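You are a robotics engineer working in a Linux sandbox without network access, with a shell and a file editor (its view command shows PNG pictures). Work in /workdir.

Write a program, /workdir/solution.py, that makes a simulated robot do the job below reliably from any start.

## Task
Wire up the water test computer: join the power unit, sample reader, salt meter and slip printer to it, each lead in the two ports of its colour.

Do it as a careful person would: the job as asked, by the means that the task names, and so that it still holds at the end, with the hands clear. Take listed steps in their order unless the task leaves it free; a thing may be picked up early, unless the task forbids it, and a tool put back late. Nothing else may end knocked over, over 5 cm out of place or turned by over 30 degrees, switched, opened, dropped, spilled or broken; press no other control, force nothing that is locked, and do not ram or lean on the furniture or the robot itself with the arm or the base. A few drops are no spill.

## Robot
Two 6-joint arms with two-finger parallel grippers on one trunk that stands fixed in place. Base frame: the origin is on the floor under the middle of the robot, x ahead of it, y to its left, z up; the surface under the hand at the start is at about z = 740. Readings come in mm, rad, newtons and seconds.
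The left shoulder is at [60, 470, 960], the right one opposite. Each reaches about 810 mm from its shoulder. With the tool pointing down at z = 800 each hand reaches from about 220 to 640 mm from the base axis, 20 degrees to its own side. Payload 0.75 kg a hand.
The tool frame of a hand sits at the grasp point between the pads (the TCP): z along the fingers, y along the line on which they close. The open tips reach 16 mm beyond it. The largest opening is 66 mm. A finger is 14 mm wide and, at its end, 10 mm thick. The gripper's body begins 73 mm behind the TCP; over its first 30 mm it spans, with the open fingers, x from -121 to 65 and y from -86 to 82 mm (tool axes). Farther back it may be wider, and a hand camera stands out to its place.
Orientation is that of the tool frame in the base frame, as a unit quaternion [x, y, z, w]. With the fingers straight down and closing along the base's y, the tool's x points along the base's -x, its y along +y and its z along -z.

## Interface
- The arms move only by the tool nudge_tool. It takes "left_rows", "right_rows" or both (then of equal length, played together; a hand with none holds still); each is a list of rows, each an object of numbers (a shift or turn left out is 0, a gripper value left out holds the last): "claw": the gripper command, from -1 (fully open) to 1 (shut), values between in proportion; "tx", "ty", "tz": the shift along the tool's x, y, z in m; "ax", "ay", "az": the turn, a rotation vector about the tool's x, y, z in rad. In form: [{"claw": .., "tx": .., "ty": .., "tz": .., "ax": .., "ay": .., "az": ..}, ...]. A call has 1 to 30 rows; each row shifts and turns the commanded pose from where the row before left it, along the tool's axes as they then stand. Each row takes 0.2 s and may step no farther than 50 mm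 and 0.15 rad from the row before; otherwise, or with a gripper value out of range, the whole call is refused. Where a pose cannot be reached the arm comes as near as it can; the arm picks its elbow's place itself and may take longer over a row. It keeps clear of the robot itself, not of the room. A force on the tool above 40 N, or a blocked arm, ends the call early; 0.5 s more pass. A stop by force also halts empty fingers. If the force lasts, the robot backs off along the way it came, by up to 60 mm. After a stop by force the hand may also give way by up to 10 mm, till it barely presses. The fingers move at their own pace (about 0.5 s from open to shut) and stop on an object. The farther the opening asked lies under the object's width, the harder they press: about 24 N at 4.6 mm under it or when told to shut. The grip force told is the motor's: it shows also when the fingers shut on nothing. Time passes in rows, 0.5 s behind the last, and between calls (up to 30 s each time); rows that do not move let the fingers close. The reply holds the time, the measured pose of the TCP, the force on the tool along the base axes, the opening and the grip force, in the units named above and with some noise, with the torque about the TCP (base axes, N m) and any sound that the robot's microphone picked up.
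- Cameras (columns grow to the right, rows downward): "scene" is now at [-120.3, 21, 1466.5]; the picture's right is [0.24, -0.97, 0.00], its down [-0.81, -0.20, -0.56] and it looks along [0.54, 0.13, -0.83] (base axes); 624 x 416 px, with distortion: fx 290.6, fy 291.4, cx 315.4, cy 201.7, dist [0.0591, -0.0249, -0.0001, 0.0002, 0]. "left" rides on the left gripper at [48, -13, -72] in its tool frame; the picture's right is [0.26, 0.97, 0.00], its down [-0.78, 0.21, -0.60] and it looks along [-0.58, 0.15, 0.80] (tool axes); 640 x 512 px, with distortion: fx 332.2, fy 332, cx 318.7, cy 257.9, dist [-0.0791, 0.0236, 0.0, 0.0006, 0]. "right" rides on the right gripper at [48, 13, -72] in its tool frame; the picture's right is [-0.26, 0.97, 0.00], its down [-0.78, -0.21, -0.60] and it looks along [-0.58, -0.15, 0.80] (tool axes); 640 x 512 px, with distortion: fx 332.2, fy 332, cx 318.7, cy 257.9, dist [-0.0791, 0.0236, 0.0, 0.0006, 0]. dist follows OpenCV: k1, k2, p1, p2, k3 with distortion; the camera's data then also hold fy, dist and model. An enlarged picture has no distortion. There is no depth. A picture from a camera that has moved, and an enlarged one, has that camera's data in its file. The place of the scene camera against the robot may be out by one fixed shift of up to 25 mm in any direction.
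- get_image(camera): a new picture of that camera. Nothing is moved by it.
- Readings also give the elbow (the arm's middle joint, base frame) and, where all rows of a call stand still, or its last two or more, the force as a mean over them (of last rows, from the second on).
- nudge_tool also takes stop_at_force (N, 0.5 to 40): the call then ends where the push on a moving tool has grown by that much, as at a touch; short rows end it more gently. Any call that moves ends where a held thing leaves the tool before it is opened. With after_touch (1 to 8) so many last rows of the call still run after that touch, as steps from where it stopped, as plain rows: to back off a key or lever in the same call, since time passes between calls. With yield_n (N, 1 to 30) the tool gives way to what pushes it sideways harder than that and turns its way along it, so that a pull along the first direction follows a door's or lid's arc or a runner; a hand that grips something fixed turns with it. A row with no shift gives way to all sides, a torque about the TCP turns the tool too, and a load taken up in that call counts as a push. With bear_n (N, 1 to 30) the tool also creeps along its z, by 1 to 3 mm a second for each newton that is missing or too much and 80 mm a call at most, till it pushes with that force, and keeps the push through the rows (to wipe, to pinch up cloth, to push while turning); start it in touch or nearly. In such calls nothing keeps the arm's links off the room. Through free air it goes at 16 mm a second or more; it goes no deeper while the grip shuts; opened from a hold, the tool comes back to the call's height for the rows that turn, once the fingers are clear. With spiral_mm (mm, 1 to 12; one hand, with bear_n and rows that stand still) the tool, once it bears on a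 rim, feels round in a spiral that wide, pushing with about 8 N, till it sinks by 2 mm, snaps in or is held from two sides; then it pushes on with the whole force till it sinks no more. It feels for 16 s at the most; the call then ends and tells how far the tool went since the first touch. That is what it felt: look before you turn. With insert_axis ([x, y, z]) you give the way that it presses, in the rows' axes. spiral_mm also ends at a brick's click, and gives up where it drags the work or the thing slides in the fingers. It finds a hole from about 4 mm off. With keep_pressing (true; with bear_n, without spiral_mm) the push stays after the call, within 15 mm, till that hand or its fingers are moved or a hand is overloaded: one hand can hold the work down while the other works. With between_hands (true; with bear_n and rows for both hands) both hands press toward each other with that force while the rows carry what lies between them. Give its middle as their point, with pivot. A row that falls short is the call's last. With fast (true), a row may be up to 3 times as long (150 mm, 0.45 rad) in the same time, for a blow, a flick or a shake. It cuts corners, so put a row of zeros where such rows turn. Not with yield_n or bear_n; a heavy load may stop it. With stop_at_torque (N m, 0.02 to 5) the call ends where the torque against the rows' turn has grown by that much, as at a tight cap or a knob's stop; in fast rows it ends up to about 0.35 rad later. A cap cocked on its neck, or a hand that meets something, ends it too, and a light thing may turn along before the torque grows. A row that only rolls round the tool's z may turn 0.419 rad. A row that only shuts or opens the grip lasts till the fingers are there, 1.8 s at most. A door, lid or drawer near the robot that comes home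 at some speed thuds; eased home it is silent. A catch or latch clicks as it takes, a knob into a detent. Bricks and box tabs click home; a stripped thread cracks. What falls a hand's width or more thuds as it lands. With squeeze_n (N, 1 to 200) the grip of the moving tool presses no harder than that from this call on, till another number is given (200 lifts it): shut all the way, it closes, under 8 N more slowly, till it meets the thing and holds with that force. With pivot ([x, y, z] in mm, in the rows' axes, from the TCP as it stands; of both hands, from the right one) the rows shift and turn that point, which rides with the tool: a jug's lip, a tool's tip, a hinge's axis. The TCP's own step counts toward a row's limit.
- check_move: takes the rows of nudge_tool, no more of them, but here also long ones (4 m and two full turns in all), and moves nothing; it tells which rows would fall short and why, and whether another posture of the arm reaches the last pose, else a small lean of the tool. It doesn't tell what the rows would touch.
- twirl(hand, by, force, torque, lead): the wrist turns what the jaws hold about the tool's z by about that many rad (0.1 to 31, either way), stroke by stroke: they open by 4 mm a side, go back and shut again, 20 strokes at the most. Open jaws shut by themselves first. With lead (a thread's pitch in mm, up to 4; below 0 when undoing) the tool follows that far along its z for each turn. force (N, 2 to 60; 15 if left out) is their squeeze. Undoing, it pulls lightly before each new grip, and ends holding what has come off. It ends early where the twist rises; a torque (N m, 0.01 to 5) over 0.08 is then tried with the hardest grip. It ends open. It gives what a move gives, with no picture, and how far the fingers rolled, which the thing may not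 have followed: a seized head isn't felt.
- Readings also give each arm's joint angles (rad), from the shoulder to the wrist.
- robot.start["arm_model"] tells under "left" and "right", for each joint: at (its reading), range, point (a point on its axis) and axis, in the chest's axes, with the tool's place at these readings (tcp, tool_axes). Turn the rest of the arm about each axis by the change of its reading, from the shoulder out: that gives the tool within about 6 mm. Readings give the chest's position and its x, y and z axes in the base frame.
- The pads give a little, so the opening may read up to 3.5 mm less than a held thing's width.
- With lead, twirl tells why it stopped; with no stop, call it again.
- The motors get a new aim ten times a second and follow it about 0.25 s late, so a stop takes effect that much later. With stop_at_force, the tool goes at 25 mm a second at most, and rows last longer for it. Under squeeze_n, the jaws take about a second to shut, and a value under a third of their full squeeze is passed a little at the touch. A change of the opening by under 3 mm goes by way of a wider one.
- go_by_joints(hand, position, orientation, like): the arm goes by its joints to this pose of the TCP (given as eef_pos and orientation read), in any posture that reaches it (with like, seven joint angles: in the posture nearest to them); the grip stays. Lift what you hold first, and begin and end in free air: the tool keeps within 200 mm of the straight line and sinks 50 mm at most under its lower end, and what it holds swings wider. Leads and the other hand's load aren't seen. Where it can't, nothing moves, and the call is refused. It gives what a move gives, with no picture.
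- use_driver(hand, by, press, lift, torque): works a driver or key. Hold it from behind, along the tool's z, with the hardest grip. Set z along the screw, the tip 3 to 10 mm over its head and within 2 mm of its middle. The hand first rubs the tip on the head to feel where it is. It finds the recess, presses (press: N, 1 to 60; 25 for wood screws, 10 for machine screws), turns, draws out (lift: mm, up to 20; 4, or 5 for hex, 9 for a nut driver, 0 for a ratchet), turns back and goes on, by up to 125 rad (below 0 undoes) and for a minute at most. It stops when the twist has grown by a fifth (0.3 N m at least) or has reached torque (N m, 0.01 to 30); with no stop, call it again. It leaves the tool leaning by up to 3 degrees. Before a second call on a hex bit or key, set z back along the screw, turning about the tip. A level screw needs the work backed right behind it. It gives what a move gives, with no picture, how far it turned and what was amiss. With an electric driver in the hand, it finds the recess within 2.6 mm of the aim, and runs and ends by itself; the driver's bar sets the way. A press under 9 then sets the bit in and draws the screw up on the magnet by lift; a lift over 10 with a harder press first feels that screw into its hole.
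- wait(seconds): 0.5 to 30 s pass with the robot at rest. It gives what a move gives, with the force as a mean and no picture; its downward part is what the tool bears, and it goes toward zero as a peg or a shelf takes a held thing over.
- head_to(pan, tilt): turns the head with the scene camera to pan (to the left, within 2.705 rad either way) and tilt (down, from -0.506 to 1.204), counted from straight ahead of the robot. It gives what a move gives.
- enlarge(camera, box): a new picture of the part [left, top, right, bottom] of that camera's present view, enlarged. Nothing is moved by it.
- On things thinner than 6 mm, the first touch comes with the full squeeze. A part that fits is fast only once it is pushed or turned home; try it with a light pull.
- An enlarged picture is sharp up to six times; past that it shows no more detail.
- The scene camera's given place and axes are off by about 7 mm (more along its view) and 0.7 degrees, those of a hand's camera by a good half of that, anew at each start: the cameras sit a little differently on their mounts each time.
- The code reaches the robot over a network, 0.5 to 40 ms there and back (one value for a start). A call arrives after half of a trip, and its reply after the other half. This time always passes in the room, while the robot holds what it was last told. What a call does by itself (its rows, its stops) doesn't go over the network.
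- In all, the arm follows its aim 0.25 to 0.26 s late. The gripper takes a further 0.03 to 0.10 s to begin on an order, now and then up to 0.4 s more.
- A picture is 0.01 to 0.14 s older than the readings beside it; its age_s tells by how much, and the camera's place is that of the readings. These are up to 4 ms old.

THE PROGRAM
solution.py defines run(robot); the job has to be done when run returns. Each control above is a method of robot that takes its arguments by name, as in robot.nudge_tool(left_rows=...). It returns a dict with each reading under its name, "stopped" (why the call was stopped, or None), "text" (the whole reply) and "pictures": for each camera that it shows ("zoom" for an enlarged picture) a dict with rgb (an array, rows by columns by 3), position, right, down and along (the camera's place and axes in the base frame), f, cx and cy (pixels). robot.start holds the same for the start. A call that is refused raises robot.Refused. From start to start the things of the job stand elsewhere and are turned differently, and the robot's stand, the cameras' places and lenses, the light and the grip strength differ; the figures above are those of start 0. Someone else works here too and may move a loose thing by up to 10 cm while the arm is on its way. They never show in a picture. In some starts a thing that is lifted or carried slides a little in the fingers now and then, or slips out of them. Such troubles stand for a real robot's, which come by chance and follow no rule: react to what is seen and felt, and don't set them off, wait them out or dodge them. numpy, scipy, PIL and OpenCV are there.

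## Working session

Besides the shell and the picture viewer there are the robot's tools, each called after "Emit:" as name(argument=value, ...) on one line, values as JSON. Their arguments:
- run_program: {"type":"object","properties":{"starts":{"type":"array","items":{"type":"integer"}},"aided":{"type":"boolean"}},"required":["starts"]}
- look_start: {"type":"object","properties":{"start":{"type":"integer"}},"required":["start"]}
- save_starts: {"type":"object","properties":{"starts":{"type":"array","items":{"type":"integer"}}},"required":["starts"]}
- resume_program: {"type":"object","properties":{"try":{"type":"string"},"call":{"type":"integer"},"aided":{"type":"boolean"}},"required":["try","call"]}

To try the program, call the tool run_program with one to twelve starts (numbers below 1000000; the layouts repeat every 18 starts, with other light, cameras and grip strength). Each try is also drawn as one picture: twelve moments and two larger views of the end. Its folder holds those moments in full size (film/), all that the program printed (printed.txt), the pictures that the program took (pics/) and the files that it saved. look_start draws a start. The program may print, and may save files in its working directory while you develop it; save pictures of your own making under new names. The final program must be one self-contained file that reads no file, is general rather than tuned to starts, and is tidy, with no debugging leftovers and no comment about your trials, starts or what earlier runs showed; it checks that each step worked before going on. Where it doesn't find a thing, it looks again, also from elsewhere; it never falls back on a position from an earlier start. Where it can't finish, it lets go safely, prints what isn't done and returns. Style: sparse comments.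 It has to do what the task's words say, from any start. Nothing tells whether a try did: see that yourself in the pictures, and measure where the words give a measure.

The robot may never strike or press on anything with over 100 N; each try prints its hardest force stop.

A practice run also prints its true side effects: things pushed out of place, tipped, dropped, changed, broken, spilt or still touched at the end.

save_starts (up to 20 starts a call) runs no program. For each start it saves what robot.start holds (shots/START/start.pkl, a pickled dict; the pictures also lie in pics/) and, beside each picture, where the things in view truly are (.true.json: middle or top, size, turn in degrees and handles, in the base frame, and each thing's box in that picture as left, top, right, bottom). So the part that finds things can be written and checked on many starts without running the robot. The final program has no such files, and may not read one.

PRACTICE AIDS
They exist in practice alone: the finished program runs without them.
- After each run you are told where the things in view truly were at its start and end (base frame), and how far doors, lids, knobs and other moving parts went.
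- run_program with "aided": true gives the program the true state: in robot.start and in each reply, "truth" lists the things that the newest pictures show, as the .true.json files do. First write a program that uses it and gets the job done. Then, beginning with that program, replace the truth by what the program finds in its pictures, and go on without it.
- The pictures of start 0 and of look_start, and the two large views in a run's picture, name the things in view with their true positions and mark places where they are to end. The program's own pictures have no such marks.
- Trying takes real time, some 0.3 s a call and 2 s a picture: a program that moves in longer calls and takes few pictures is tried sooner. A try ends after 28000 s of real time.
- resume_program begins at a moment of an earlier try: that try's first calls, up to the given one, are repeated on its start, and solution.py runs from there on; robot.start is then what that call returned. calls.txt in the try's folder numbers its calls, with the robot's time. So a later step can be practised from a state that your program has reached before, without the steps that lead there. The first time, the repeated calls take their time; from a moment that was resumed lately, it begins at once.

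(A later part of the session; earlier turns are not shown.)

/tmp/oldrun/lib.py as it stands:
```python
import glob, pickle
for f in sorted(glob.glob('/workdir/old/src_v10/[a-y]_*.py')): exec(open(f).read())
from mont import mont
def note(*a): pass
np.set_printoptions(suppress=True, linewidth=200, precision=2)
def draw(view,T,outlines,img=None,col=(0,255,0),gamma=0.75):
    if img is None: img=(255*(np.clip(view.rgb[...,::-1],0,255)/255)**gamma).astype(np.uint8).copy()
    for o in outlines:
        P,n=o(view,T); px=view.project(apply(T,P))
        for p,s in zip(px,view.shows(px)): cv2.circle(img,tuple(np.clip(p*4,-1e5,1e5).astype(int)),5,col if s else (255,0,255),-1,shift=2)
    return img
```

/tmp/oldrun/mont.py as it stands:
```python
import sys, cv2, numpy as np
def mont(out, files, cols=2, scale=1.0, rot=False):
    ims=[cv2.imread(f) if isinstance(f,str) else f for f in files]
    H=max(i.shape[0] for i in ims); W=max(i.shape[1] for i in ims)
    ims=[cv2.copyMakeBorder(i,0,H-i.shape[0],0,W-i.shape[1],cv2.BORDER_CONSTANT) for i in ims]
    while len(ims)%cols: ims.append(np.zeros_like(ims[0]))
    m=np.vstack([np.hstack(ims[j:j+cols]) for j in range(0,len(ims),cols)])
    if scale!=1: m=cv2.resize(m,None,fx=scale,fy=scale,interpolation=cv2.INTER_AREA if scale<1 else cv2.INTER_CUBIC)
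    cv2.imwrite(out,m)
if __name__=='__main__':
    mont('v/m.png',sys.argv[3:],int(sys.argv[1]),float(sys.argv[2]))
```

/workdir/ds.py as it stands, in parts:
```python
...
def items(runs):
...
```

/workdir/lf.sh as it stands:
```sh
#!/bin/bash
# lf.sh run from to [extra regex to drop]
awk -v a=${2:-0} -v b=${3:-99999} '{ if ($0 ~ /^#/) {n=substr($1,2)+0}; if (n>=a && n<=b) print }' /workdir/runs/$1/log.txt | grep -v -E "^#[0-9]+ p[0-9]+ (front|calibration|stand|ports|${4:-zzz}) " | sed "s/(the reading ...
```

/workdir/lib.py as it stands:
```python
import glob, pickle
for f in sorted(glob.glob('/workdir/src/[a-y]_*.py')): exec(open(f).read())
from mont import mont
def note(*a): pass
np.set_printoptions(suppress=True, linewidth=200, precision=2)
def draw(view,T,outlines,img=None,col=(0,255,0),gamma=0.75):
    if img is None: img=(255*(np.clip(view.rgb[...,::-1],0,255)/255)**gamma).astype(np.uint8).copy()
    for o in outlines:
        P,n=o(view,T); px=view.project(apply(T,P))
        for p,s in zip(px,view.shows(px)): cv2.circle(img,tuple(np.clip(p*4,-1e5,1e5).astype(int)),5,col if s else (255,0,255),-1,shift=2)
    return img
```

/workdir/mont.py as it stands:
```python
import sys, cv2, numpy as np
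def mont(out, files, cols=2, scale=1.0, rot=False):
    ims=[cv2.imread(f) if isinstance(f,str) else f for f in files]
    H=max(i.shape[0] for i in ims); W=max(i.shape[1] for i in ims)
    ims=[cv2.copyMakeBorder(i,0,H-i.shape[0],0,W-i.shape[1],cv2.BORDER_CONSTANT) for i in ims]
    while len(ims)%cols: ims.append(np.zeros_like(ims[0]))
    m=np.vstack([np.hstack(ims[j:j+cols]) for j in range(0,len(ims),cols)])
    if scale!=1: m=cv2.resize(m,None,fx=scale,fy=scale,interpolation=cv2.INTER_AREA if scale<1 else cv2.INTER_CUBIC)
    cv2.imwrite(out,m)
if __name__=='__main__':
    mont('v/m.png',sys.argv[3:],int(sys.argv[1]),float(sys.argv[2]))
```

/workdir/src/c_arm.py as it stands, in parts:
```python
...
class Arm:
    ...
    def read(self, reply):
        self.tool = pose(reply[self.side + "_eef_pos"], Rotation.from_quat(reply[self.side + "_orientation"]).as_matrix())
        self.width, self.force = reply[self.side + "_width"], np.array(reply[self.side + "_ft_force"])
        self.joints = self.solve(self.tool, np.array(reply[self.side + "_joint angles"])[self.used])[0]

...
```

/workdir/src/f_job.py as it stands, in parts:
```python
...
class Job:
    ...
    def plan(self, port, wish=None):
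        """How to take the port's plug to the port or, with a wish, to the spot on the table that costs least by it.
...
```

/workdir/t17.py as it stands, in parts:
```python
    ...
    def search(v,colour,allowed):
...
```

View /workdir/v/a.png

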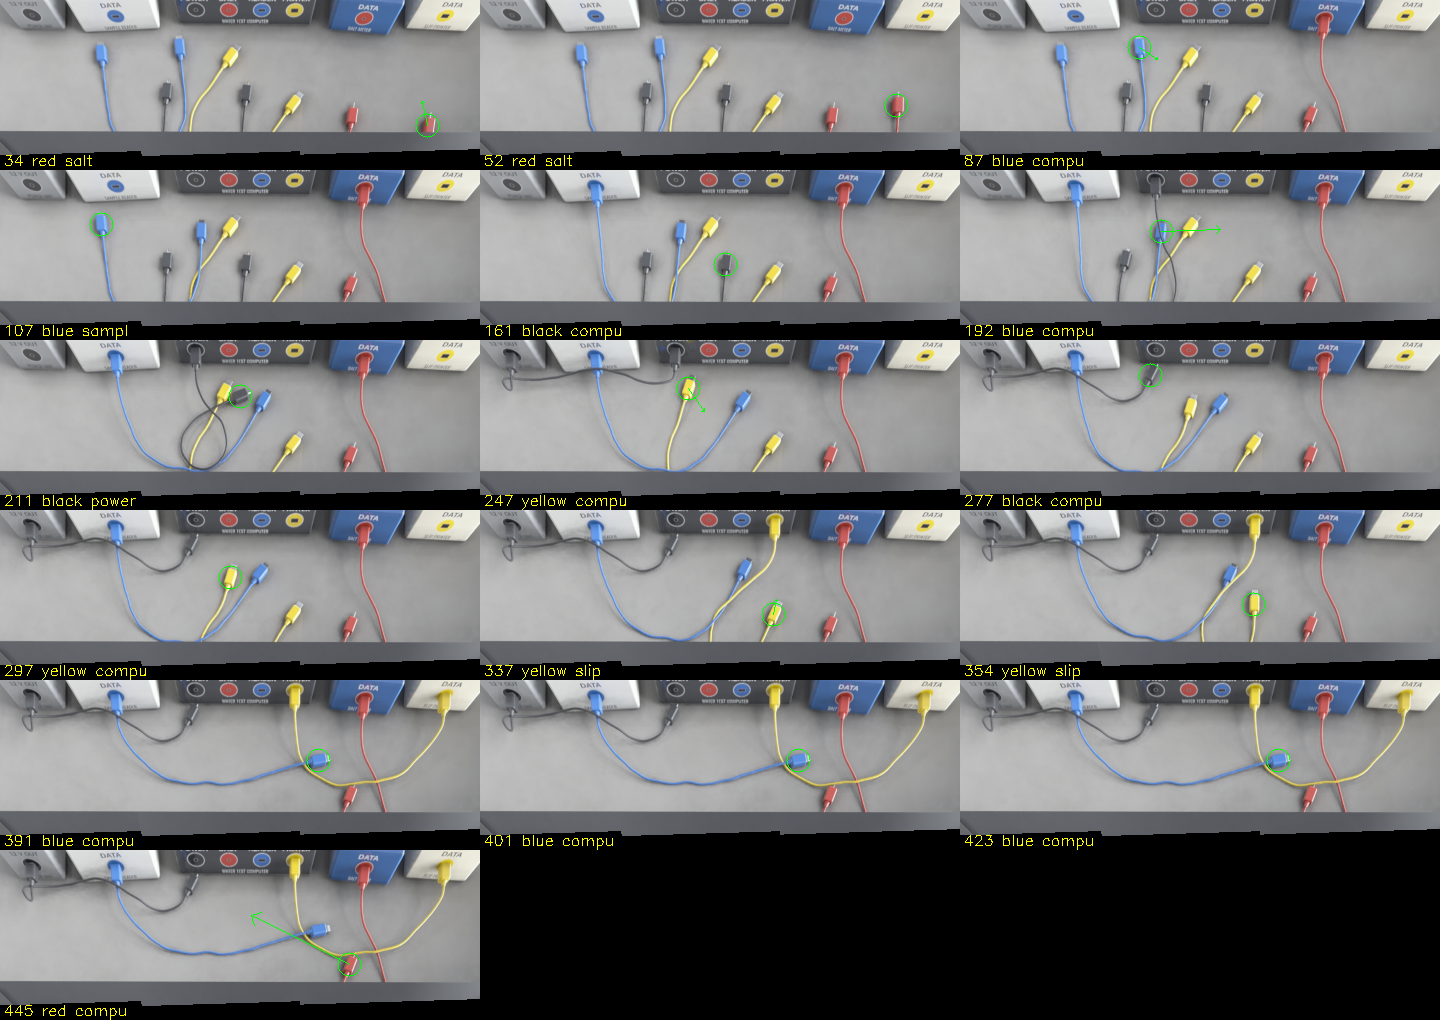

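View /workdir/v/m.png

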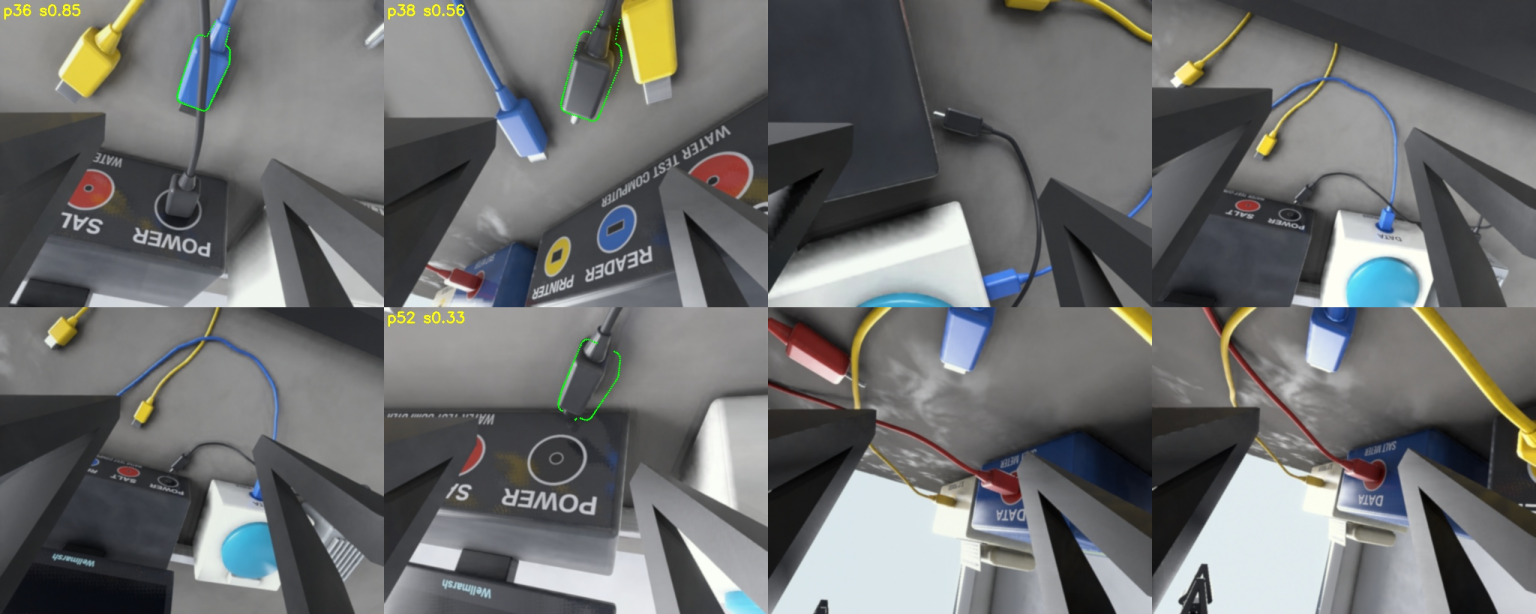

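```bash
cd /workdir && grep -l "TEST top" runs/*/log.txt; for f in $(grep -l "TEST top" runs/*/log.txt | head -3); do grep -A1 "TEST top" $f | grep -v "^--" | cut -c1-110 | head -14; done; grep -n "^def search_plugs" -A62 src/b_vision.py
```

```text
runs/038_start170/log.txt
#39 p4 TEST top 0 [1.4 2.4 7.4] [-6.7 -0.9 18.5]
#43 p5 plug red 0.94 0.95 [1.0 -10.6 -0.6 2.4 0.7 -1.9]
#52 p6 TEST top 3 [0.5 3.6 7.3] [-8.5 -8.0 19.5]
#56 p7 plug red 0.99 0.95 [-1.1 17.2 1.7 2.0 4.1 2.1]
#65 p8 TEST top -2 [-0.5 3.0 7.4] [-10.6 -7.4 22.5]
#69 p9 plug red 0.92 0.95 [1.1 -11.4 -0.6 2.7 0.8 -1.1]
#79 p10 TEST top 0 [1.5 0.8 7.4] [-9.4 -0.9 27.2]
#83 p11 plug red 0.99 0.95 [-0.5 17.9 1.8 1.9 4.1 2.3]
#92 p12 TEST top 3 [0.7 -0.4 7.3] [-7.6 -4.4 19.9]
#96 p13 plug red 0.94 0.92 [-1.2 -7.4 -0.0 2.7 1.2 0.8]
#105 p14 TEST top -2 [0.3 -0.8 7.3] [-8.2 -3.6 27.6]
#106 p14 !! ['stopped in row 6 (right hand): the force on the tool passed its limit at 40 N (the readings are 
#120 p16 TEST top 0 [0.2 -2.3 8.3] [-6.8 4.6 21.1]
#121 p16 !! ['stopped in row 7 (left hand): the force on the tool passed its limit at 40 N (the readings are f
317:def search_plugs(view, colour, allowed, guess=None):
318-    """Lying plugs of this colour at allowed places, as (score, pose), the best first."""
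319-    height = TABLE + BODY[2] if guess is None else guess[2, 3]
320-    scale = view.scale(view.at_height(view.size / 2, height) if guess is None else guess[:3, 3])
321-    zoom = min(1.0, 1.2 / scale)
322-    small, unknown = (cv2.resize(image.astype(np.float32), None, fx=zoom, fy=zoom, interpolation=cv2.INTER_AREA)
323-                      for image in (view.likeness(colour) * (view.hidden == 0), view.hidden > 0))
324-    mass = cv2.GaussianBlur(small, (0, 0), 5 * scale * zoom)
325-    blob = mass - 0.6 * cv2.GaussianBlur(small, (0, 0), 16 * scale * zoom)
326-    peaks = np.argwhere((blob == ndimage.maximum_filter(blob, 11)) & (mass > 0.55))
327-    peaks = peaks[np.argsort(-blob[tuple(peaks.T)])][:, ::-1]
328-    places = view.at_height((peaks + 0.5) / zoom - 0.5, height)
329-    pad = int(150 * scale * zoom)
330-    padded = cv2.copyMakeBorder(small + 0.4 * unknown, pad, pad, pad, pad, cv2.BORDER_CONSTANT, value=0.4)
331-
332-    def match(peak, place, yaw):
333-        template = plug_template(view, pose(place) @ turn(z=yaw), colour, zoom)
334-        play = 12
335-        low, high = peak + pad - len(template) // 2 - play, peak + pad + len(template) // 2 + play + 1
336-        scores = cv2.matchTemplate(padded[low[1]:high[1], low[0]:high[0]], template, cv2.TM_CCORR)
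337-        _, score, _, at = cv2.minMaxLoc(scores)
338-        score -= 0.08 * (abs(wrap(yaw - (0 if guess is None else heading(guess)))) > 100)
339-        return score, pose(view.at_height((peak + at - play + 0.5) / zoom - 0.5, height)) @ turn(z=yaw)
340-
341-    found = []
342-    for peak, place in [c for c in zip(peaks, places) if allowed(c[1]) and view.scale(c[1]) < 2.4 * scale][:8]:
343-        rough = max((match(peak, place, yaw) for yaw in range(0, 360, 15)), key=lambda m: m[0])[1]
344-        found.append(max((match(peak, place, heading(rough) + d) for d in range(-9, 10, 3)), key=lambda m: m[0]))
345-    return distinct([f for f in found if f[0] > 0.4], 17)
346-
347-
348-def distinct(found, gap):
349-    kept = []
350-    for item in sorted(found, key=lambda f: -f[0]):
351-        if all(np.linalg.norm(item[1][:3, 3] - other[1][:3, 3]) > gap for other in kept):
352-            kept.append(item)
353-    return kept
354-
355-
356-def first_good(fits, enough):
357-    """Of these fits, the first that is good enough, or else the best."""
358-    best = next(fits)
359-    while best.support < enough and (fit := next(fits, None)):
360-        best = fit if fit.support > best.support + 0.06 else best
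361-    return best
362-
363-
364-def fit_plug(view, colour, guess, spread):
365-    """A lying plug. Its top face alone looks like a whole plug farther off, so other starts are tried too."""
366-    def fits():
367-        sight = unit(view.camera[:3, 3] - guess[:3, 3])
368-        for search, image in itertools.product((False, True), view.tints(colour)):
369-            parts = [(view, image, plug_outline(colour))]
370-            for start in (guess, pose(12 * sight) @ guess):
371-                start = slide(start, parts, grid((12, 1), (12, 1), (0, 1))) if search else start
372-                yield Fit(start, parts, spread, (4, 3, 2, 1.2, 0.8, 0.5, 0.5))
373-    return first_good(fits(), 0.9)
374-
375-
376-def fit_held(view, colour, guess, search=False):
377-    """The plug between the pads, where it can only have slid and pitched."""
378-    parts = [(view, view.tint(colour), plug_outline(colour))]
379-    spread, reaches = (3, 0.7, 3, 1, 4, 1), (3, 2, 1.2, 0.8, 0.5, 0.5)
```

```bash
cd /workdir && for d in runs/0[23-9]*_start* runs/04*_start*; do s=${d##*start}; l=$((s%18)); n=${d:5:3}; if [ $((10#$n)) -ge 28 ] && [ -f $d/log.txt ] && { [ $l = 1 ] || [ $l = 7 ]; } && ! grep -q TEST $d/log.txt; then echo "$d L$l $(tail -1 $d/log.txt | cut -c1-20) calls $(grep -o '^#[0-9]*' $d/log.txt | tail -1) tr $(grep -c Trouble $d/log.txt)"; grep -A1 " plan " $d/log.txt | awk '/ plan /{if(p)print p; p=$0; next} /not moved/{p=""} END{print p}' | sed -E 's/.* plan (the )?([a-z]{3})[a-z]* (port of the )?([a-z]{3}).*<([-0-9]+) ([-0-9]+) [0-9]+ y([-0-9]+)> (l|r).* spot (None|<([-0-9]+) ([-0-9]+) [0-9]+ y([-0-9]+)>) ?(w?).*/\2\4(\5,\6,\7)>\10,\11/' | tr '\n' ' ' | cut -c1-10 >/dev/null; python3 - $d <<'E'
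import re,sys
L=open(sys.argv[1]+'/log.txt').read().split('\n'); o=[]
for i,l in enumerate(L):
    if ' plan ' in l and 'not moved' not in L[i+1]:
        q=re.findall(r'<(\S+) (\S+) \S+ y(\S+)>',l); w=l.split(); c=w[4][:3]+('C' if 'computer' in l else 'D')
        o.append(c+'(%s,%s,%s)'%q[0]+('>(%s,%s,%s)'%q[1] if len(q)>1 else '') if len(q)>1 or c in('redC','bluC') else c)
print('   ',' '.join(o)[:520])
E
fi; done 2>/dev/null | awk '!s[$0]++'; cat ba.py | head -30
```

```text
runs/028_start115 L7 All four leads are p calls #726 tr 1
    redC(238,-226,-6)>(220,-150,0) redD(221,-380,-9)>(280,-294,0) redD bluC(370,116,6)>(352,66,18) bluC(358,52,3)>(352,-24,-18) bluD blaC blaD yelC(332,16,-42)>(340,30,0) yelC yelD(259,-110,-27)>(268,-78,0) yelD bluC(306,-160,-78) bluC(339,-48,-12) redC(221,-139,3)>(268,-60,0) redC(263,-55,3)
runs/029_start109 L1 All four leads are p calls #441 tr 0
    redC(406,-144,-3)>(268,-150,0) redC(275,-135,12)>(244,-114,0) yelD(341,-100,-18)>(340,-60,0) redD bluC(368,336,-9)>(292,192,-18) bluD blaD(386,150,9)>(388,246,18) blaC blaD yelC yelD bluC(293,188,-30) redC(245,-88,33)>(280,-24,0) redC(285,-11,12)
runs/031_start133 L7 Not done: no plug is calls #1360 tr 11
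    redC(243,-229,-9)>(220,-150,0) redD(232,-401,-9)>(280,-294,0) redD redD redD bluC(377,107,3)>(352,66,18) bluC(356,61,9)>(280,12,0) bluD blaC blaC blaC blaC blaC blaC(286,-20,-6)>(292,-60,0) blaC blaD redD(281,-252,9)>(304,-438,-72) yelC(358,7,-33)>(328,30,0) yelC(328,29,-21)>(328,30,0) yelC yelD(266,-110,-27)>(280,-78,0) yelD bluC(309,-163,-78) bluC(328,-58,-18) redC(226,-117,9)>(280,-78,0) redC(281,-75,15) redC(339,8,9) redD
runs/032_start133 L7 Not done: no plug is calls #295 tr 1
    redC(242,-229,-9)>(220,-150,0) redD(223,-380,-9)>(280,-294,0) redD bluC(377,107,3)>(352,66,18) bluC(355,60,6)>(280,12,0) bluD bluD blaC
runs/033_start163 L1 All four leads are p calls #484 tr 0
    redC(425,-143,-6)>(292,-150,0) redC(291,-145,0)>(268,-114,0) yelD(359,-99,-18)>(364,-60,0) redD bluC(384,343,-9)>(316,192,-18) bluD blaD(403,154,6)>(412,228,0) blaD(408,223,6)>(400,264,0) blaC blaD yelC yelD bluC(314,188,-33) redC(271,-83,33)>(316,-6,0) redC(316,10,15)
runs/033_start169 L7 All four leads are p calls #618 tr 1
    redC(258,-193,-9)>(232,-132,0) redD(238,-347,-6)>(352,-186,0) redD bluC(394,149,6)>(376,102,0) bluD blaC blaD yelC(375,48,-36)>(364,-6,-18) yelC(343,78,-33)>(328,30,0) yelC yelD(281,-81,9)>(352,-96,-18) yelD bluC(374,96,-15) redC(236,-114,0)>(316,-24,0) redC(319,-19,3)
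runs/039_start187 L7 Not done: no plug is calls #917 tr 5
    redC(251,-229,-9)>(208,-222,0) redD(233,-385,9)>(352,-222,0) redD bluC(382,110,6)>(352,66,-18) bluC(357,62,-15)>(244,102,0) bluD blaC blaD yelC(365,10,-36)>(364,-42,-18) yelC yelD(273,-113,-30)>(304,-96,0) yelD bluC(317,-167,-81) redC(208,-199,-6)>(268,-78,0) redC(208,-198,-6)>(268,-24,0) redC(208,-198,-6)>(280,-438,-89) redC(208,-199,-6)>(316,-78,89) redC(209,-198,-6)>(268,-96,0)
runs/040_start181 L1 Not done: no plug is calls #634 tr 9
    redC(412,-134,-3)>(280,-150,0) redC(279,-147,0)>(256,-96,0) yelD(347,-90,-18)>(352,-60,0) redD bluC(365,345,-9)>(292,192,-18) bluD blaD(388,160,9)>(400,246,18) blaC blaD yelC yelD bluC(294,188,-33) redC(250,-54,51)>(316,12,18) redC(250,-47,53)>(364,30,0) redC(217,-77,75)>(328,66,0) redC(216,-78,75)>(292,-24,0)
runs/040_start205 L7 All four leads are p calls #564 tr 1
    redC(261,-221,-9)>(256,-150,0) redD(241,-375,-9)>(292,-348,0) redD(280,-338,-3)>(352,-222,0) redD bluC(399,122,6)>(376,84,0) bluD bluC(374,77,-6)>(268,120,0) blaC blaD yelC(381,21,-36)>(376,-42,-18) yelC yelD(285,-107,-15)>(292,-78,0) yelD bluC(378,88,-8) redC(253,-135,0)>(304,-60,0) redC(309,-45,12)
runs/040_start223 L7 All four leads are p calls #502 tr 1
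    redC(256,-216,-9)>(244,-150,0) redD(238,-370,-6)>(352,-204,0) redD bluC(390,125,6)>(364,84,0) bluD bluC(366,75,-9)>(244,138,0) blaC blaD yelC(372,25,-36)>(364,-42,-18) yelC yelD(278,-102,-15)>(292,-78,0) yelD bluC(366,85,-12) redC(240,-133,0)>(316,-42,0) redC(314,-37,6)
runs/042_start199 L1 Not done: no plug is calls #701 tr 11
    redC(419,-155,-6)>(292,-168,0) yelD(353,-110,-18)>(352,-78,0) redC(288,-162,0)>(256,-96,0) redD bluC(378,326,-9)>(304,174,-18) bluD redD blaD(397,141,9)>(412,228,18) blaC blaD yelC yelD bluC(304,173,-33)
runs/042_start241 L7 Not done: no plug is calls #769 tr 17
    redD(233,-358,-6)>(280,-348,0) redD bluC(388,138,6)>(364,102,0) bluD blaC bluC(360,95,-6)>(364,-24,-18) blaD yelC(386,80,-18)>(340,48,18) blaC yelC yelD(275,-89,-24)>(304,-96,0) yelD bluC(323,-139,-81) bluC(323,-139,-78) bluC(323,-139,-81) redC(254,-201,-21)>(352,-6,0) redC(349,-1,0) bluC(322,-134,-78) bluC(322,-134,-78) bluC(322,-134,-78) bluC(322,-134,-78) bluC(322,-134,-78)
# before/after scene strips round the moves that match a pattern
import pickle,cv2,numpy as np,glob,re,sys
from lib import *
def strip(run,call,after):
    ns=sorted(int(f[-7:-4]) if f[-8]=='s' else int(f[-8:-4]) for f in glob.glob(f'runs/{run}/dbg/s*.pkl'))
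    ns=[n for n in ns if n>call][:3] if after else [n for n in ns if n<call][-3:]
    xs=np.arange(620,180,-1.25); ys=np.arange(560,-520,-1.25)
    P=np.stack(np.meshgrid(xs,ys,[748],indexing='ij'),-1)[:,:,0]
    out=np.zeros(P.shape[:2]+(3,),np.float32)
    for n in ns:
        p=pickle.load(open(f'runs/{run}/dbg/s{n:03d}.pkl','rb')); v=View(p); px=v.project(P).astype(np.float32)
        im=cv2.remap(v.rgb,px,None,cv2.INTER_LINEAR); m=im.min(2)>0
        m=cv2.erode(m.astype(np.uint8),np.ones((3,3)))>0; out[m]=im[m]
    im=(255*(np.clip(out[...,::-1],0,255)/255)**0.75).astype(np.uint8).copy()
    cv2.putText(im,f'{run} {call}{"+" if after else "-"}',(3,18),0,0.7,(0,255,255),2); return im
if __name__=='__main__':
    pat=sys.argv[1]; ims=[]; a,b=map(int,sys.argv[2].split(':'))
    for run in sys.argv[3:]:
        c=[int(l[1:].split()[0]) for l in open(f'runs/{run}/log.txt') if re.search('plan '+pat,l)]
        if c: ims+=[strip(run,c[0],0)[40:,a:b],strip(run,c[-1],1)[40:,a:b]]
    for i,im in enumerate(ims): ims[i]=im=im.copy(); cv2.putText(im,sys.argv[3+i//2],(3,18),0,0.7,(0,255,255),2)
    mont('v/m.png',ims,4,0.65)
```

```bash
cd /workdir && W=140 ./lf.sh 042_start199 94 163 | cut -d' ' -f2- | head -75; python3 mont.py 4 0.6 runs/042_start199/dbg/0{12,14,15,16,17,20,21,25}.jpg
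```

```text
p10 grip -3.00 0 17.20
p11 held [-0.1 -0.4 0.3 -0.3 -1.7 -1.0] 0.95 55
p12 port [4.4 2.0 2.5 0.0 -0.2 -0.2] 0.00 27
p12 port [9.5 1.3 1.8 -0.0 -0.1 -13.1] 0.00 27
p12 port [4.6 1.0 1.5 0.0 -0.1 13.5] 0.00 27
p13 port [1.7 2.6 3.9 0.0 -2.0 -0.1] 0.93 114
p14 held [0.1 -0.1 -0.1 -0.3 0.3 -0.4] 0.97 54 0.37
p14 near [-1.1 -2.8 -1.7 0.0 -0.2 0.2] 0.94 77 tip [-19.5 6.3 -0.7 -0.2 0.7 -0.2]
p15 held [-0.1 0.0 0.0 -0.2 0.4 -0.2] 0.95 54 0.22
p15 near [-0.8 -0.7 -0.3 -0.0 -0.0 0.1] 0.97 40 tip [-5.3 2.4 2.4 0.5 -0.3 0.3]
p16 held [-0.0 0.0 -0.0 -0.2 0.4 -0.3] 0.96 54 0.28
p16 near [-0.6 -0.1 0.4 -0.0 0.3 0.4] 0.98 42 tip [-2.4 0.4 -0.8 -0.0 -0.1 -0.9]
p16 enter [3.1 0.2 -0.8] [-9.8 -9.5 3.3]
p16 enter [4.7 -1.0 -1.6] [-11.5 -11.3 3.4]
p16 enter [8.5 -1.1 -1.7] [-10.2 -9.3 4.8]
p17 held [-0.2 0.1 0.1 -0.4 0.5 0.2] 0.96 53 0.30
p17 near [-0.4 -0.8 -0.8 -0.0 -0.0 -0.0] 1.00 31 tip [8.9 -0.3 -0.9 0.1 -0.0 -0.2]
p17 seat [9.9 -0.6 -0.9] [-13.8 -4.8 1.3] False
p17 seat [10.2 -0.7 -0.9] [-15.6 -6.6 2.8] False
p17 seat [11.2 -0.6 -1.3] [-19.2 -10.9 2.3] False
p17 seat [11.6 -0.6 -1.3] [-20.9 -10.7 1.7] False
p17 seat [16.1 -5.0 -0.5] [-13.7 -6.2 0.3] False
p17 BACK OUT
p18 held [-0.1 0.1 0.1 -0.5 0.6 0.3] 0.98 53 0.32
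p18 near [2.4 -5.3 0.9 -0.0 -0.4 2.0] 0.93 77 tip [-23.6 5.1 -1.7 -0.2 0.7 -1.9]
p19 held [-0.1 0.1 0.0 -0.2 1.1 0.1] 0.97 53 0.57
p19 near [-1.2 -1.2 -0.8 -0.0 0.1 0.5] 0.92 45 tip [-6.1 2.6 2.1 0.2 -0.3 -0.6]
p20 held [-0.1 0.1 0.0 -0.3 0.9 0.1] 0.98 53 0.47
p20 near [-0.4 -0.5 -0.5 -0.0 0.1 -0.1] 1.00 32 tip [-0.4 0.6 1.0 0.5 -0.3 0.3]
p20 enter [3.0 -0.5 -0.4] [-7.2 -7.5 1.9]
p20 enter [3.9 -0.6 -0.2] [-9.6 -9.5 3.5]
p20 enter [4.8 -0.4 -0.7] [-10.6 -9.9 5.3]
p20 enter [6.9 -0.7 -0.6] [-12.3 -12.2 4.8]
p21 held [-0.2 0.2 0.2 -0.3 0.8 0.4] 0.97 53 0.47
p21 near [-0.0 -0.3 -0.1 -0.0 0.0 -0.0] 1.00 32 tip [6.9 -0.3 -0.5 -0.0 0.1 -0.2]
p21 seat [8.3 -0.7 -0.6] [-13.3 -7.4 -1.1] False
p21 seat [9.0 -0.6 -0.5] [-15.3 -7.9 0.3] False
p21 seat [10.1 -1.2 -0.7] [-12.3 -5.1 0.9] False
p21 seat [10.4 -1.1 -0.8] [-18.5 -10.9 1.6] False
p21 seat [11.1 -1.1 -0.7] [-21.3 -11.0 1.4] False
p21 seat [16.2 -6.1 -0.6] [-13.5 -3.4 0.2] False
p21 BACK OUT
p22 held [-0.1 0.1 -0.0 -0.2 1.2 0.2] 0.96 53 0.65
p22 near [0.6 -1.1 3.8 -0.0 0.2 -0.1] 0.10 62 tip [-23.4 -1.8 -3.6 -0.6 -0.3 -0.3]
p22 wide [-19.2 -9.1 1.1 -0.0 1.1 1.7] 0.93 59
p23 held [-0.1 0.0 -0.0 -0.1 1.1 0.1] 0.92 53 0.62
p23 near [-1.1 0.3 -0.8 -0.0 0.1 1.2] 0.95 52 tip [-8.3 1.0 0.2 0.2 -0.0 -0.8]
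p24 held [-0.1 0.1 0.0 -0.2 1.1 0.3] 0.96 53 0.58
p24 near [0.0 -0.7 0.2 -0.0 -0.3 0.4] 0.99 40 tip [0.3 3.1 1.2 0.2 0.0 -0.4]
p24 enter [1.1 2.5 -0.2] [-8.8 -4.4 3.9]
p24 enter [1.0 2.5 -1.0] [-4.1 2.4 4.6]
p24 enter [1.6 -1.7 -0.6] [6.4 12.0 -8.5]
p24 enter [0.7 -3.3 0.1] [-6.1 -2.4 -9.0]
p24 enter [3.4 -0.3 -0.6] [-9.3 -6.3 3.1]
p24 enter [7.4 -0.6 -0.9] [-11.1 -11.8 2.9]
p25 held [-0.2 0.2 0.1 -0.3 1.0 0.4] 0.98 53 0.59
p25 near [-0.3 -0.1 -0.5 0.0 -0.1 -0.1] 1.00 32 tip [7.7 -0.5 -0.4 0.0 0.2 -0.2]
p25 seat [8.8 -1.0 -0.2] [-12.1 -7.8 -0.2] False
p25 seat [9.1 -1.0 -0.2] [-14.8 -8.4 0.2] False
p25 seat [10.9 -3.3 -0.5] [-17.0 -10.9 -0.7] False
p25 seat [13.0 -5.1 -0.4] [-10.7 -4.2 0.6] False
p25 BACK OUT
plug did not snap into red port of salt meter.
p25 PORT MOVED red port of salt meter <467 -161 780 y0>
p25 loose black ((0.94, <397 141 747 y9>), (0.85, <424 -10 747 y9>), (0.25, <362 -453 747 y-6>))
p25 loose blue ((0.98, <405 479 747 y-9>), (0.97, <378 326 747 y-9>))
p25 loose red ((0.97, <375 -164 747 y29>), (0.96, <256 -81 747 y26>))
p25 loose yellow ((0.98, <345 -69 747 y-3>), (0.97, <402 36 747 y-18>))
```

View /workdir/v/m.png

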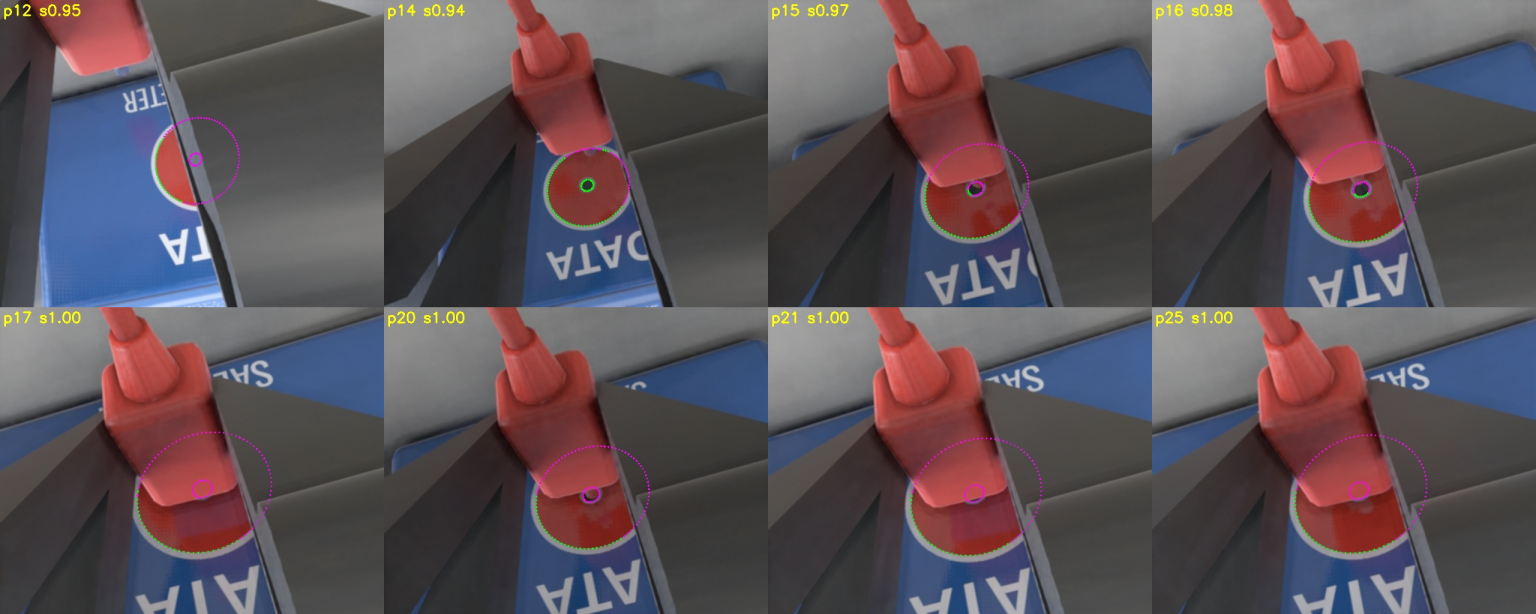

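```bash
cd /workdir && python3 - <<'E'
import glob,re
for d in sorted(glob.glob('runs/03[3-9]_*')+glob.glob('runs/04*_*')):
    try: L=open(d+'/log.txt').read().split('\n')
    except: continue
    if any('TEST' in l for l in L): continue
    for i,l in enumerate(L):
        if ' plan ' in l: plan=l
        if 'BACK OUT' in l:
            w=plan.split(); print(d[5:],l.split()[0],w[4],w[8][:4],'left' if ' left ' in plan else 'right','|',' '.join(re.sub(r'^#\d+ p\d+ ','',x).split('] [')[0][:34] for x in L[i-3:i]))
E
```

```text
033_start162 #238 yellow comp right | seat [6.4 0.7 -0.8 seat [6.4 0.8 -0.9 seat [6.7 0.6 -0.9
033_start162 #256 yellow comp right | enter [3.7 1.5 -4.1 held [-2.3 0.0 -0.0 0.1 -0.2 0.0]  near [0.6 0.1 0.4 0.0 -0.0 0.1] 0.
033_start162 #274 yellow comp right | enter [2.1 2.8 0.2 held [-0.1 0.3 -0.0 -0.1 -0.0 -0.1 near [-0.6 0.3 0.6 -0.0 0.1 -0.0] 
033_start162 #314 yellow comp right | held [0.3 -0.6 -0.0 0.2 0.3 0.2] 0 near [1.0 -1.4 -1.7 0.0 0.1 0.0] 0 wide [5.0 -1.8 -1.3 -0.2 0.2 -0.2]
033_start162 #332 yellow comp right | enter [1.2 0.9 -2.2 held [1.2 -1.0 0.0 0.3 0.2 0.3] 0. near [-0.3 -0.1 0.0 -0.0 0.0 -0.0]
033_start162 #350 yellow comp right | enter [-1.5 2.7 -3.5 held [3.0 0.4 0.0 0.2 -0.0 -0.2] 0 near [0.5 0.1 -0.1 0.0 0.0 0.0] 1.
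034_start165 #256 black comp left | seat [8.6 -0.8 0.9 seat [9.1 -0.7 0.8 seat [9.9 -0.8 0.6
034_start176 #339 blue comp left | held [-0.2 0.1 -0.7 -0.0 3.0 0.1]  near [0.1 0.1 -0.3 -0.0 -0.4 0.1]  seat [10.1 0.0 -6.3
034_start176 #354 blue comp left | held [-0.1 0.1 -1.2 -0.1 1.1 0.5]  near [0.4 0.1 -0.2 -0.0 -0.5 0.1]  seat [7.9 -0.6 -6.4
039_start168 #315 blue comp left | enter [3.5 -0.6 -1.2 held [-0.3 0.1 -0.0 -0.1 1.2 0.3]  near [0.1 0.3 -0.7 0.0 0.2 0.0] 0.
039_start173 #197 yellow comp right | seat [11.3 -0.5 -1.3 seat [14.2 -2.3 -1.3 seat [18.4 -5.3 -2.4
040_start185 #77 red salt right | seat [11.8 -0.9 -1.0 seat [12.2 -1.1 -1.0 seat [15.3 -4.4 -0.9
040_start185 #92 red salt right | seat [10.5 -0.7 -1.1 seat [11.3 -0.5 -0.7 seat [15.4 -6.8 -0.5
040_start189 #290 yellow slip right | seat [9.9 -2.6 -0.2 seat [10.2 -2.6 -0.2 seat [11.8 -5.0 0.2
042_start199 #114 red salt right | seat [11.2 -0.6 -1.3 seat [11.6 -0.6 -1.3 seat [16.1 -5.0 -0.5
042_start199 #132 red salt right | seat [10.4 -1.1 -0.8 seat [11.1 -1.1 -0.7 seat [16.2 -6.1 -0.6
042_start199 #150 red salt right | seat [9.1 -1.0 -0.2 seat [10.9 -3.3 -0.5 seat [13.0 -5.1 -0.4
042_start199 #243 red salt right | seat [12.0 -1.4 -1.1 seat [15.5 -3.3 -1.0 seat [18.1 -5.4 -1.0
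042_start199 #259 red salt right | seat [11.5 -2.6 -0.7 seat [12.4 -2.6 -1.4 seat [16.2 -4.2 -0.9
042_start211 #75 red salt right | seat [11.3 -1.1 -0.6 seat [13.8 -3.9 0.0 seat [18.2 -5.9 1.5
```

```bash
cd /workdir && python3 - <<'E'
import glob,re,collections,numpy as np
S=collections.defaultdict(list)
for d in sorted(glob.glob('runs/03[3-9]_*')+glob.glob('runs/04*_*')):
    try: L=open(d+'/log.txt').read().split('\n')
    except: continue
    if any('TEST' in l for l in L): continue
    seq=[];insp=False
    for i,l in enumerate(L):
        if ' plan ' in l: plan=l; insp=False
        if 'inspect' in l: insp=True
        m=re.search(r' (seat|enter) \[(\S+) (\S+) (\S+)\]',l)
        if m and m[1]=='enter': y0=float(m[3]); seq=[]
        elif m: seq.append([float(x) for x in m.groups()[1:]]+['True' in l])
        elif seq and '!!' not in l:
            if not insp:
                w=plan.split(); q=np.array(seq); S[w[4],w[8][:4],'left' if ' left ' in plan else 'right'].append((q[-1,1],q[-1,0],(q[:,3]==0).sum()))
            seq=[]
for k,v in sorted(S.items()):
    v=np.array(v); print(k,len(v),'y end mean %.1f sd %.1f'%(v[:,0].mean(),v[:,0].std()),'x end %.1f sd %.1f'%(v[:,1].mean(),v[:,1].std()),'pushes %.1f'%v[:,2].mean())
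E
```

```text
('black', 'comp', 'left') 39 y end mean 0.2 sd 0.5 x end 12.0 sd 0.6 pushes 3.4
('black', 'powe', 'left') 38 y end mean 0.6 sd 1.0 x end 12.2 sd 0.7 pushes 2.5
('blue', 'comp', 'left') 25 y end mean 0.4 sd 0.4 x end 10.4 sd 0.8 pushes 2.8
('blue', 'comp', 'right') 15 y end mean -0.5 sd 0.6 x end 10.8 sd 0.6 pushes 3.0
('blue', 'samp', 'left') 38 y end mean 0.2 sd 0.5 x end 9.8 sd 0.5 pushes 2.3
('red', 'comp', 'left') 3 y end mean 0.4 sd 0.6 x end 15.1 sd 0.5 pushes 4.0
('red', 'salt', 'right') 46 y end mean -1.7 sd 2.1 x end 15.8 sd 1.2 pushes 4.5
('yellow', 'comp', 'left') 6 y end mean 1.1 sd 0.4 x end 14.5 sd 0.9 pushes 4.7
('yellow', 'comp', 'right') 33 y end mean -0.9 sd 1.0 x end 14.6 sd 2.1 pushes 4.5
('yellow', 'slip', 'right') 39 y end mean -0.9 sd 1.4 x end 14.6 sd 1.4 pushes 4.3
```

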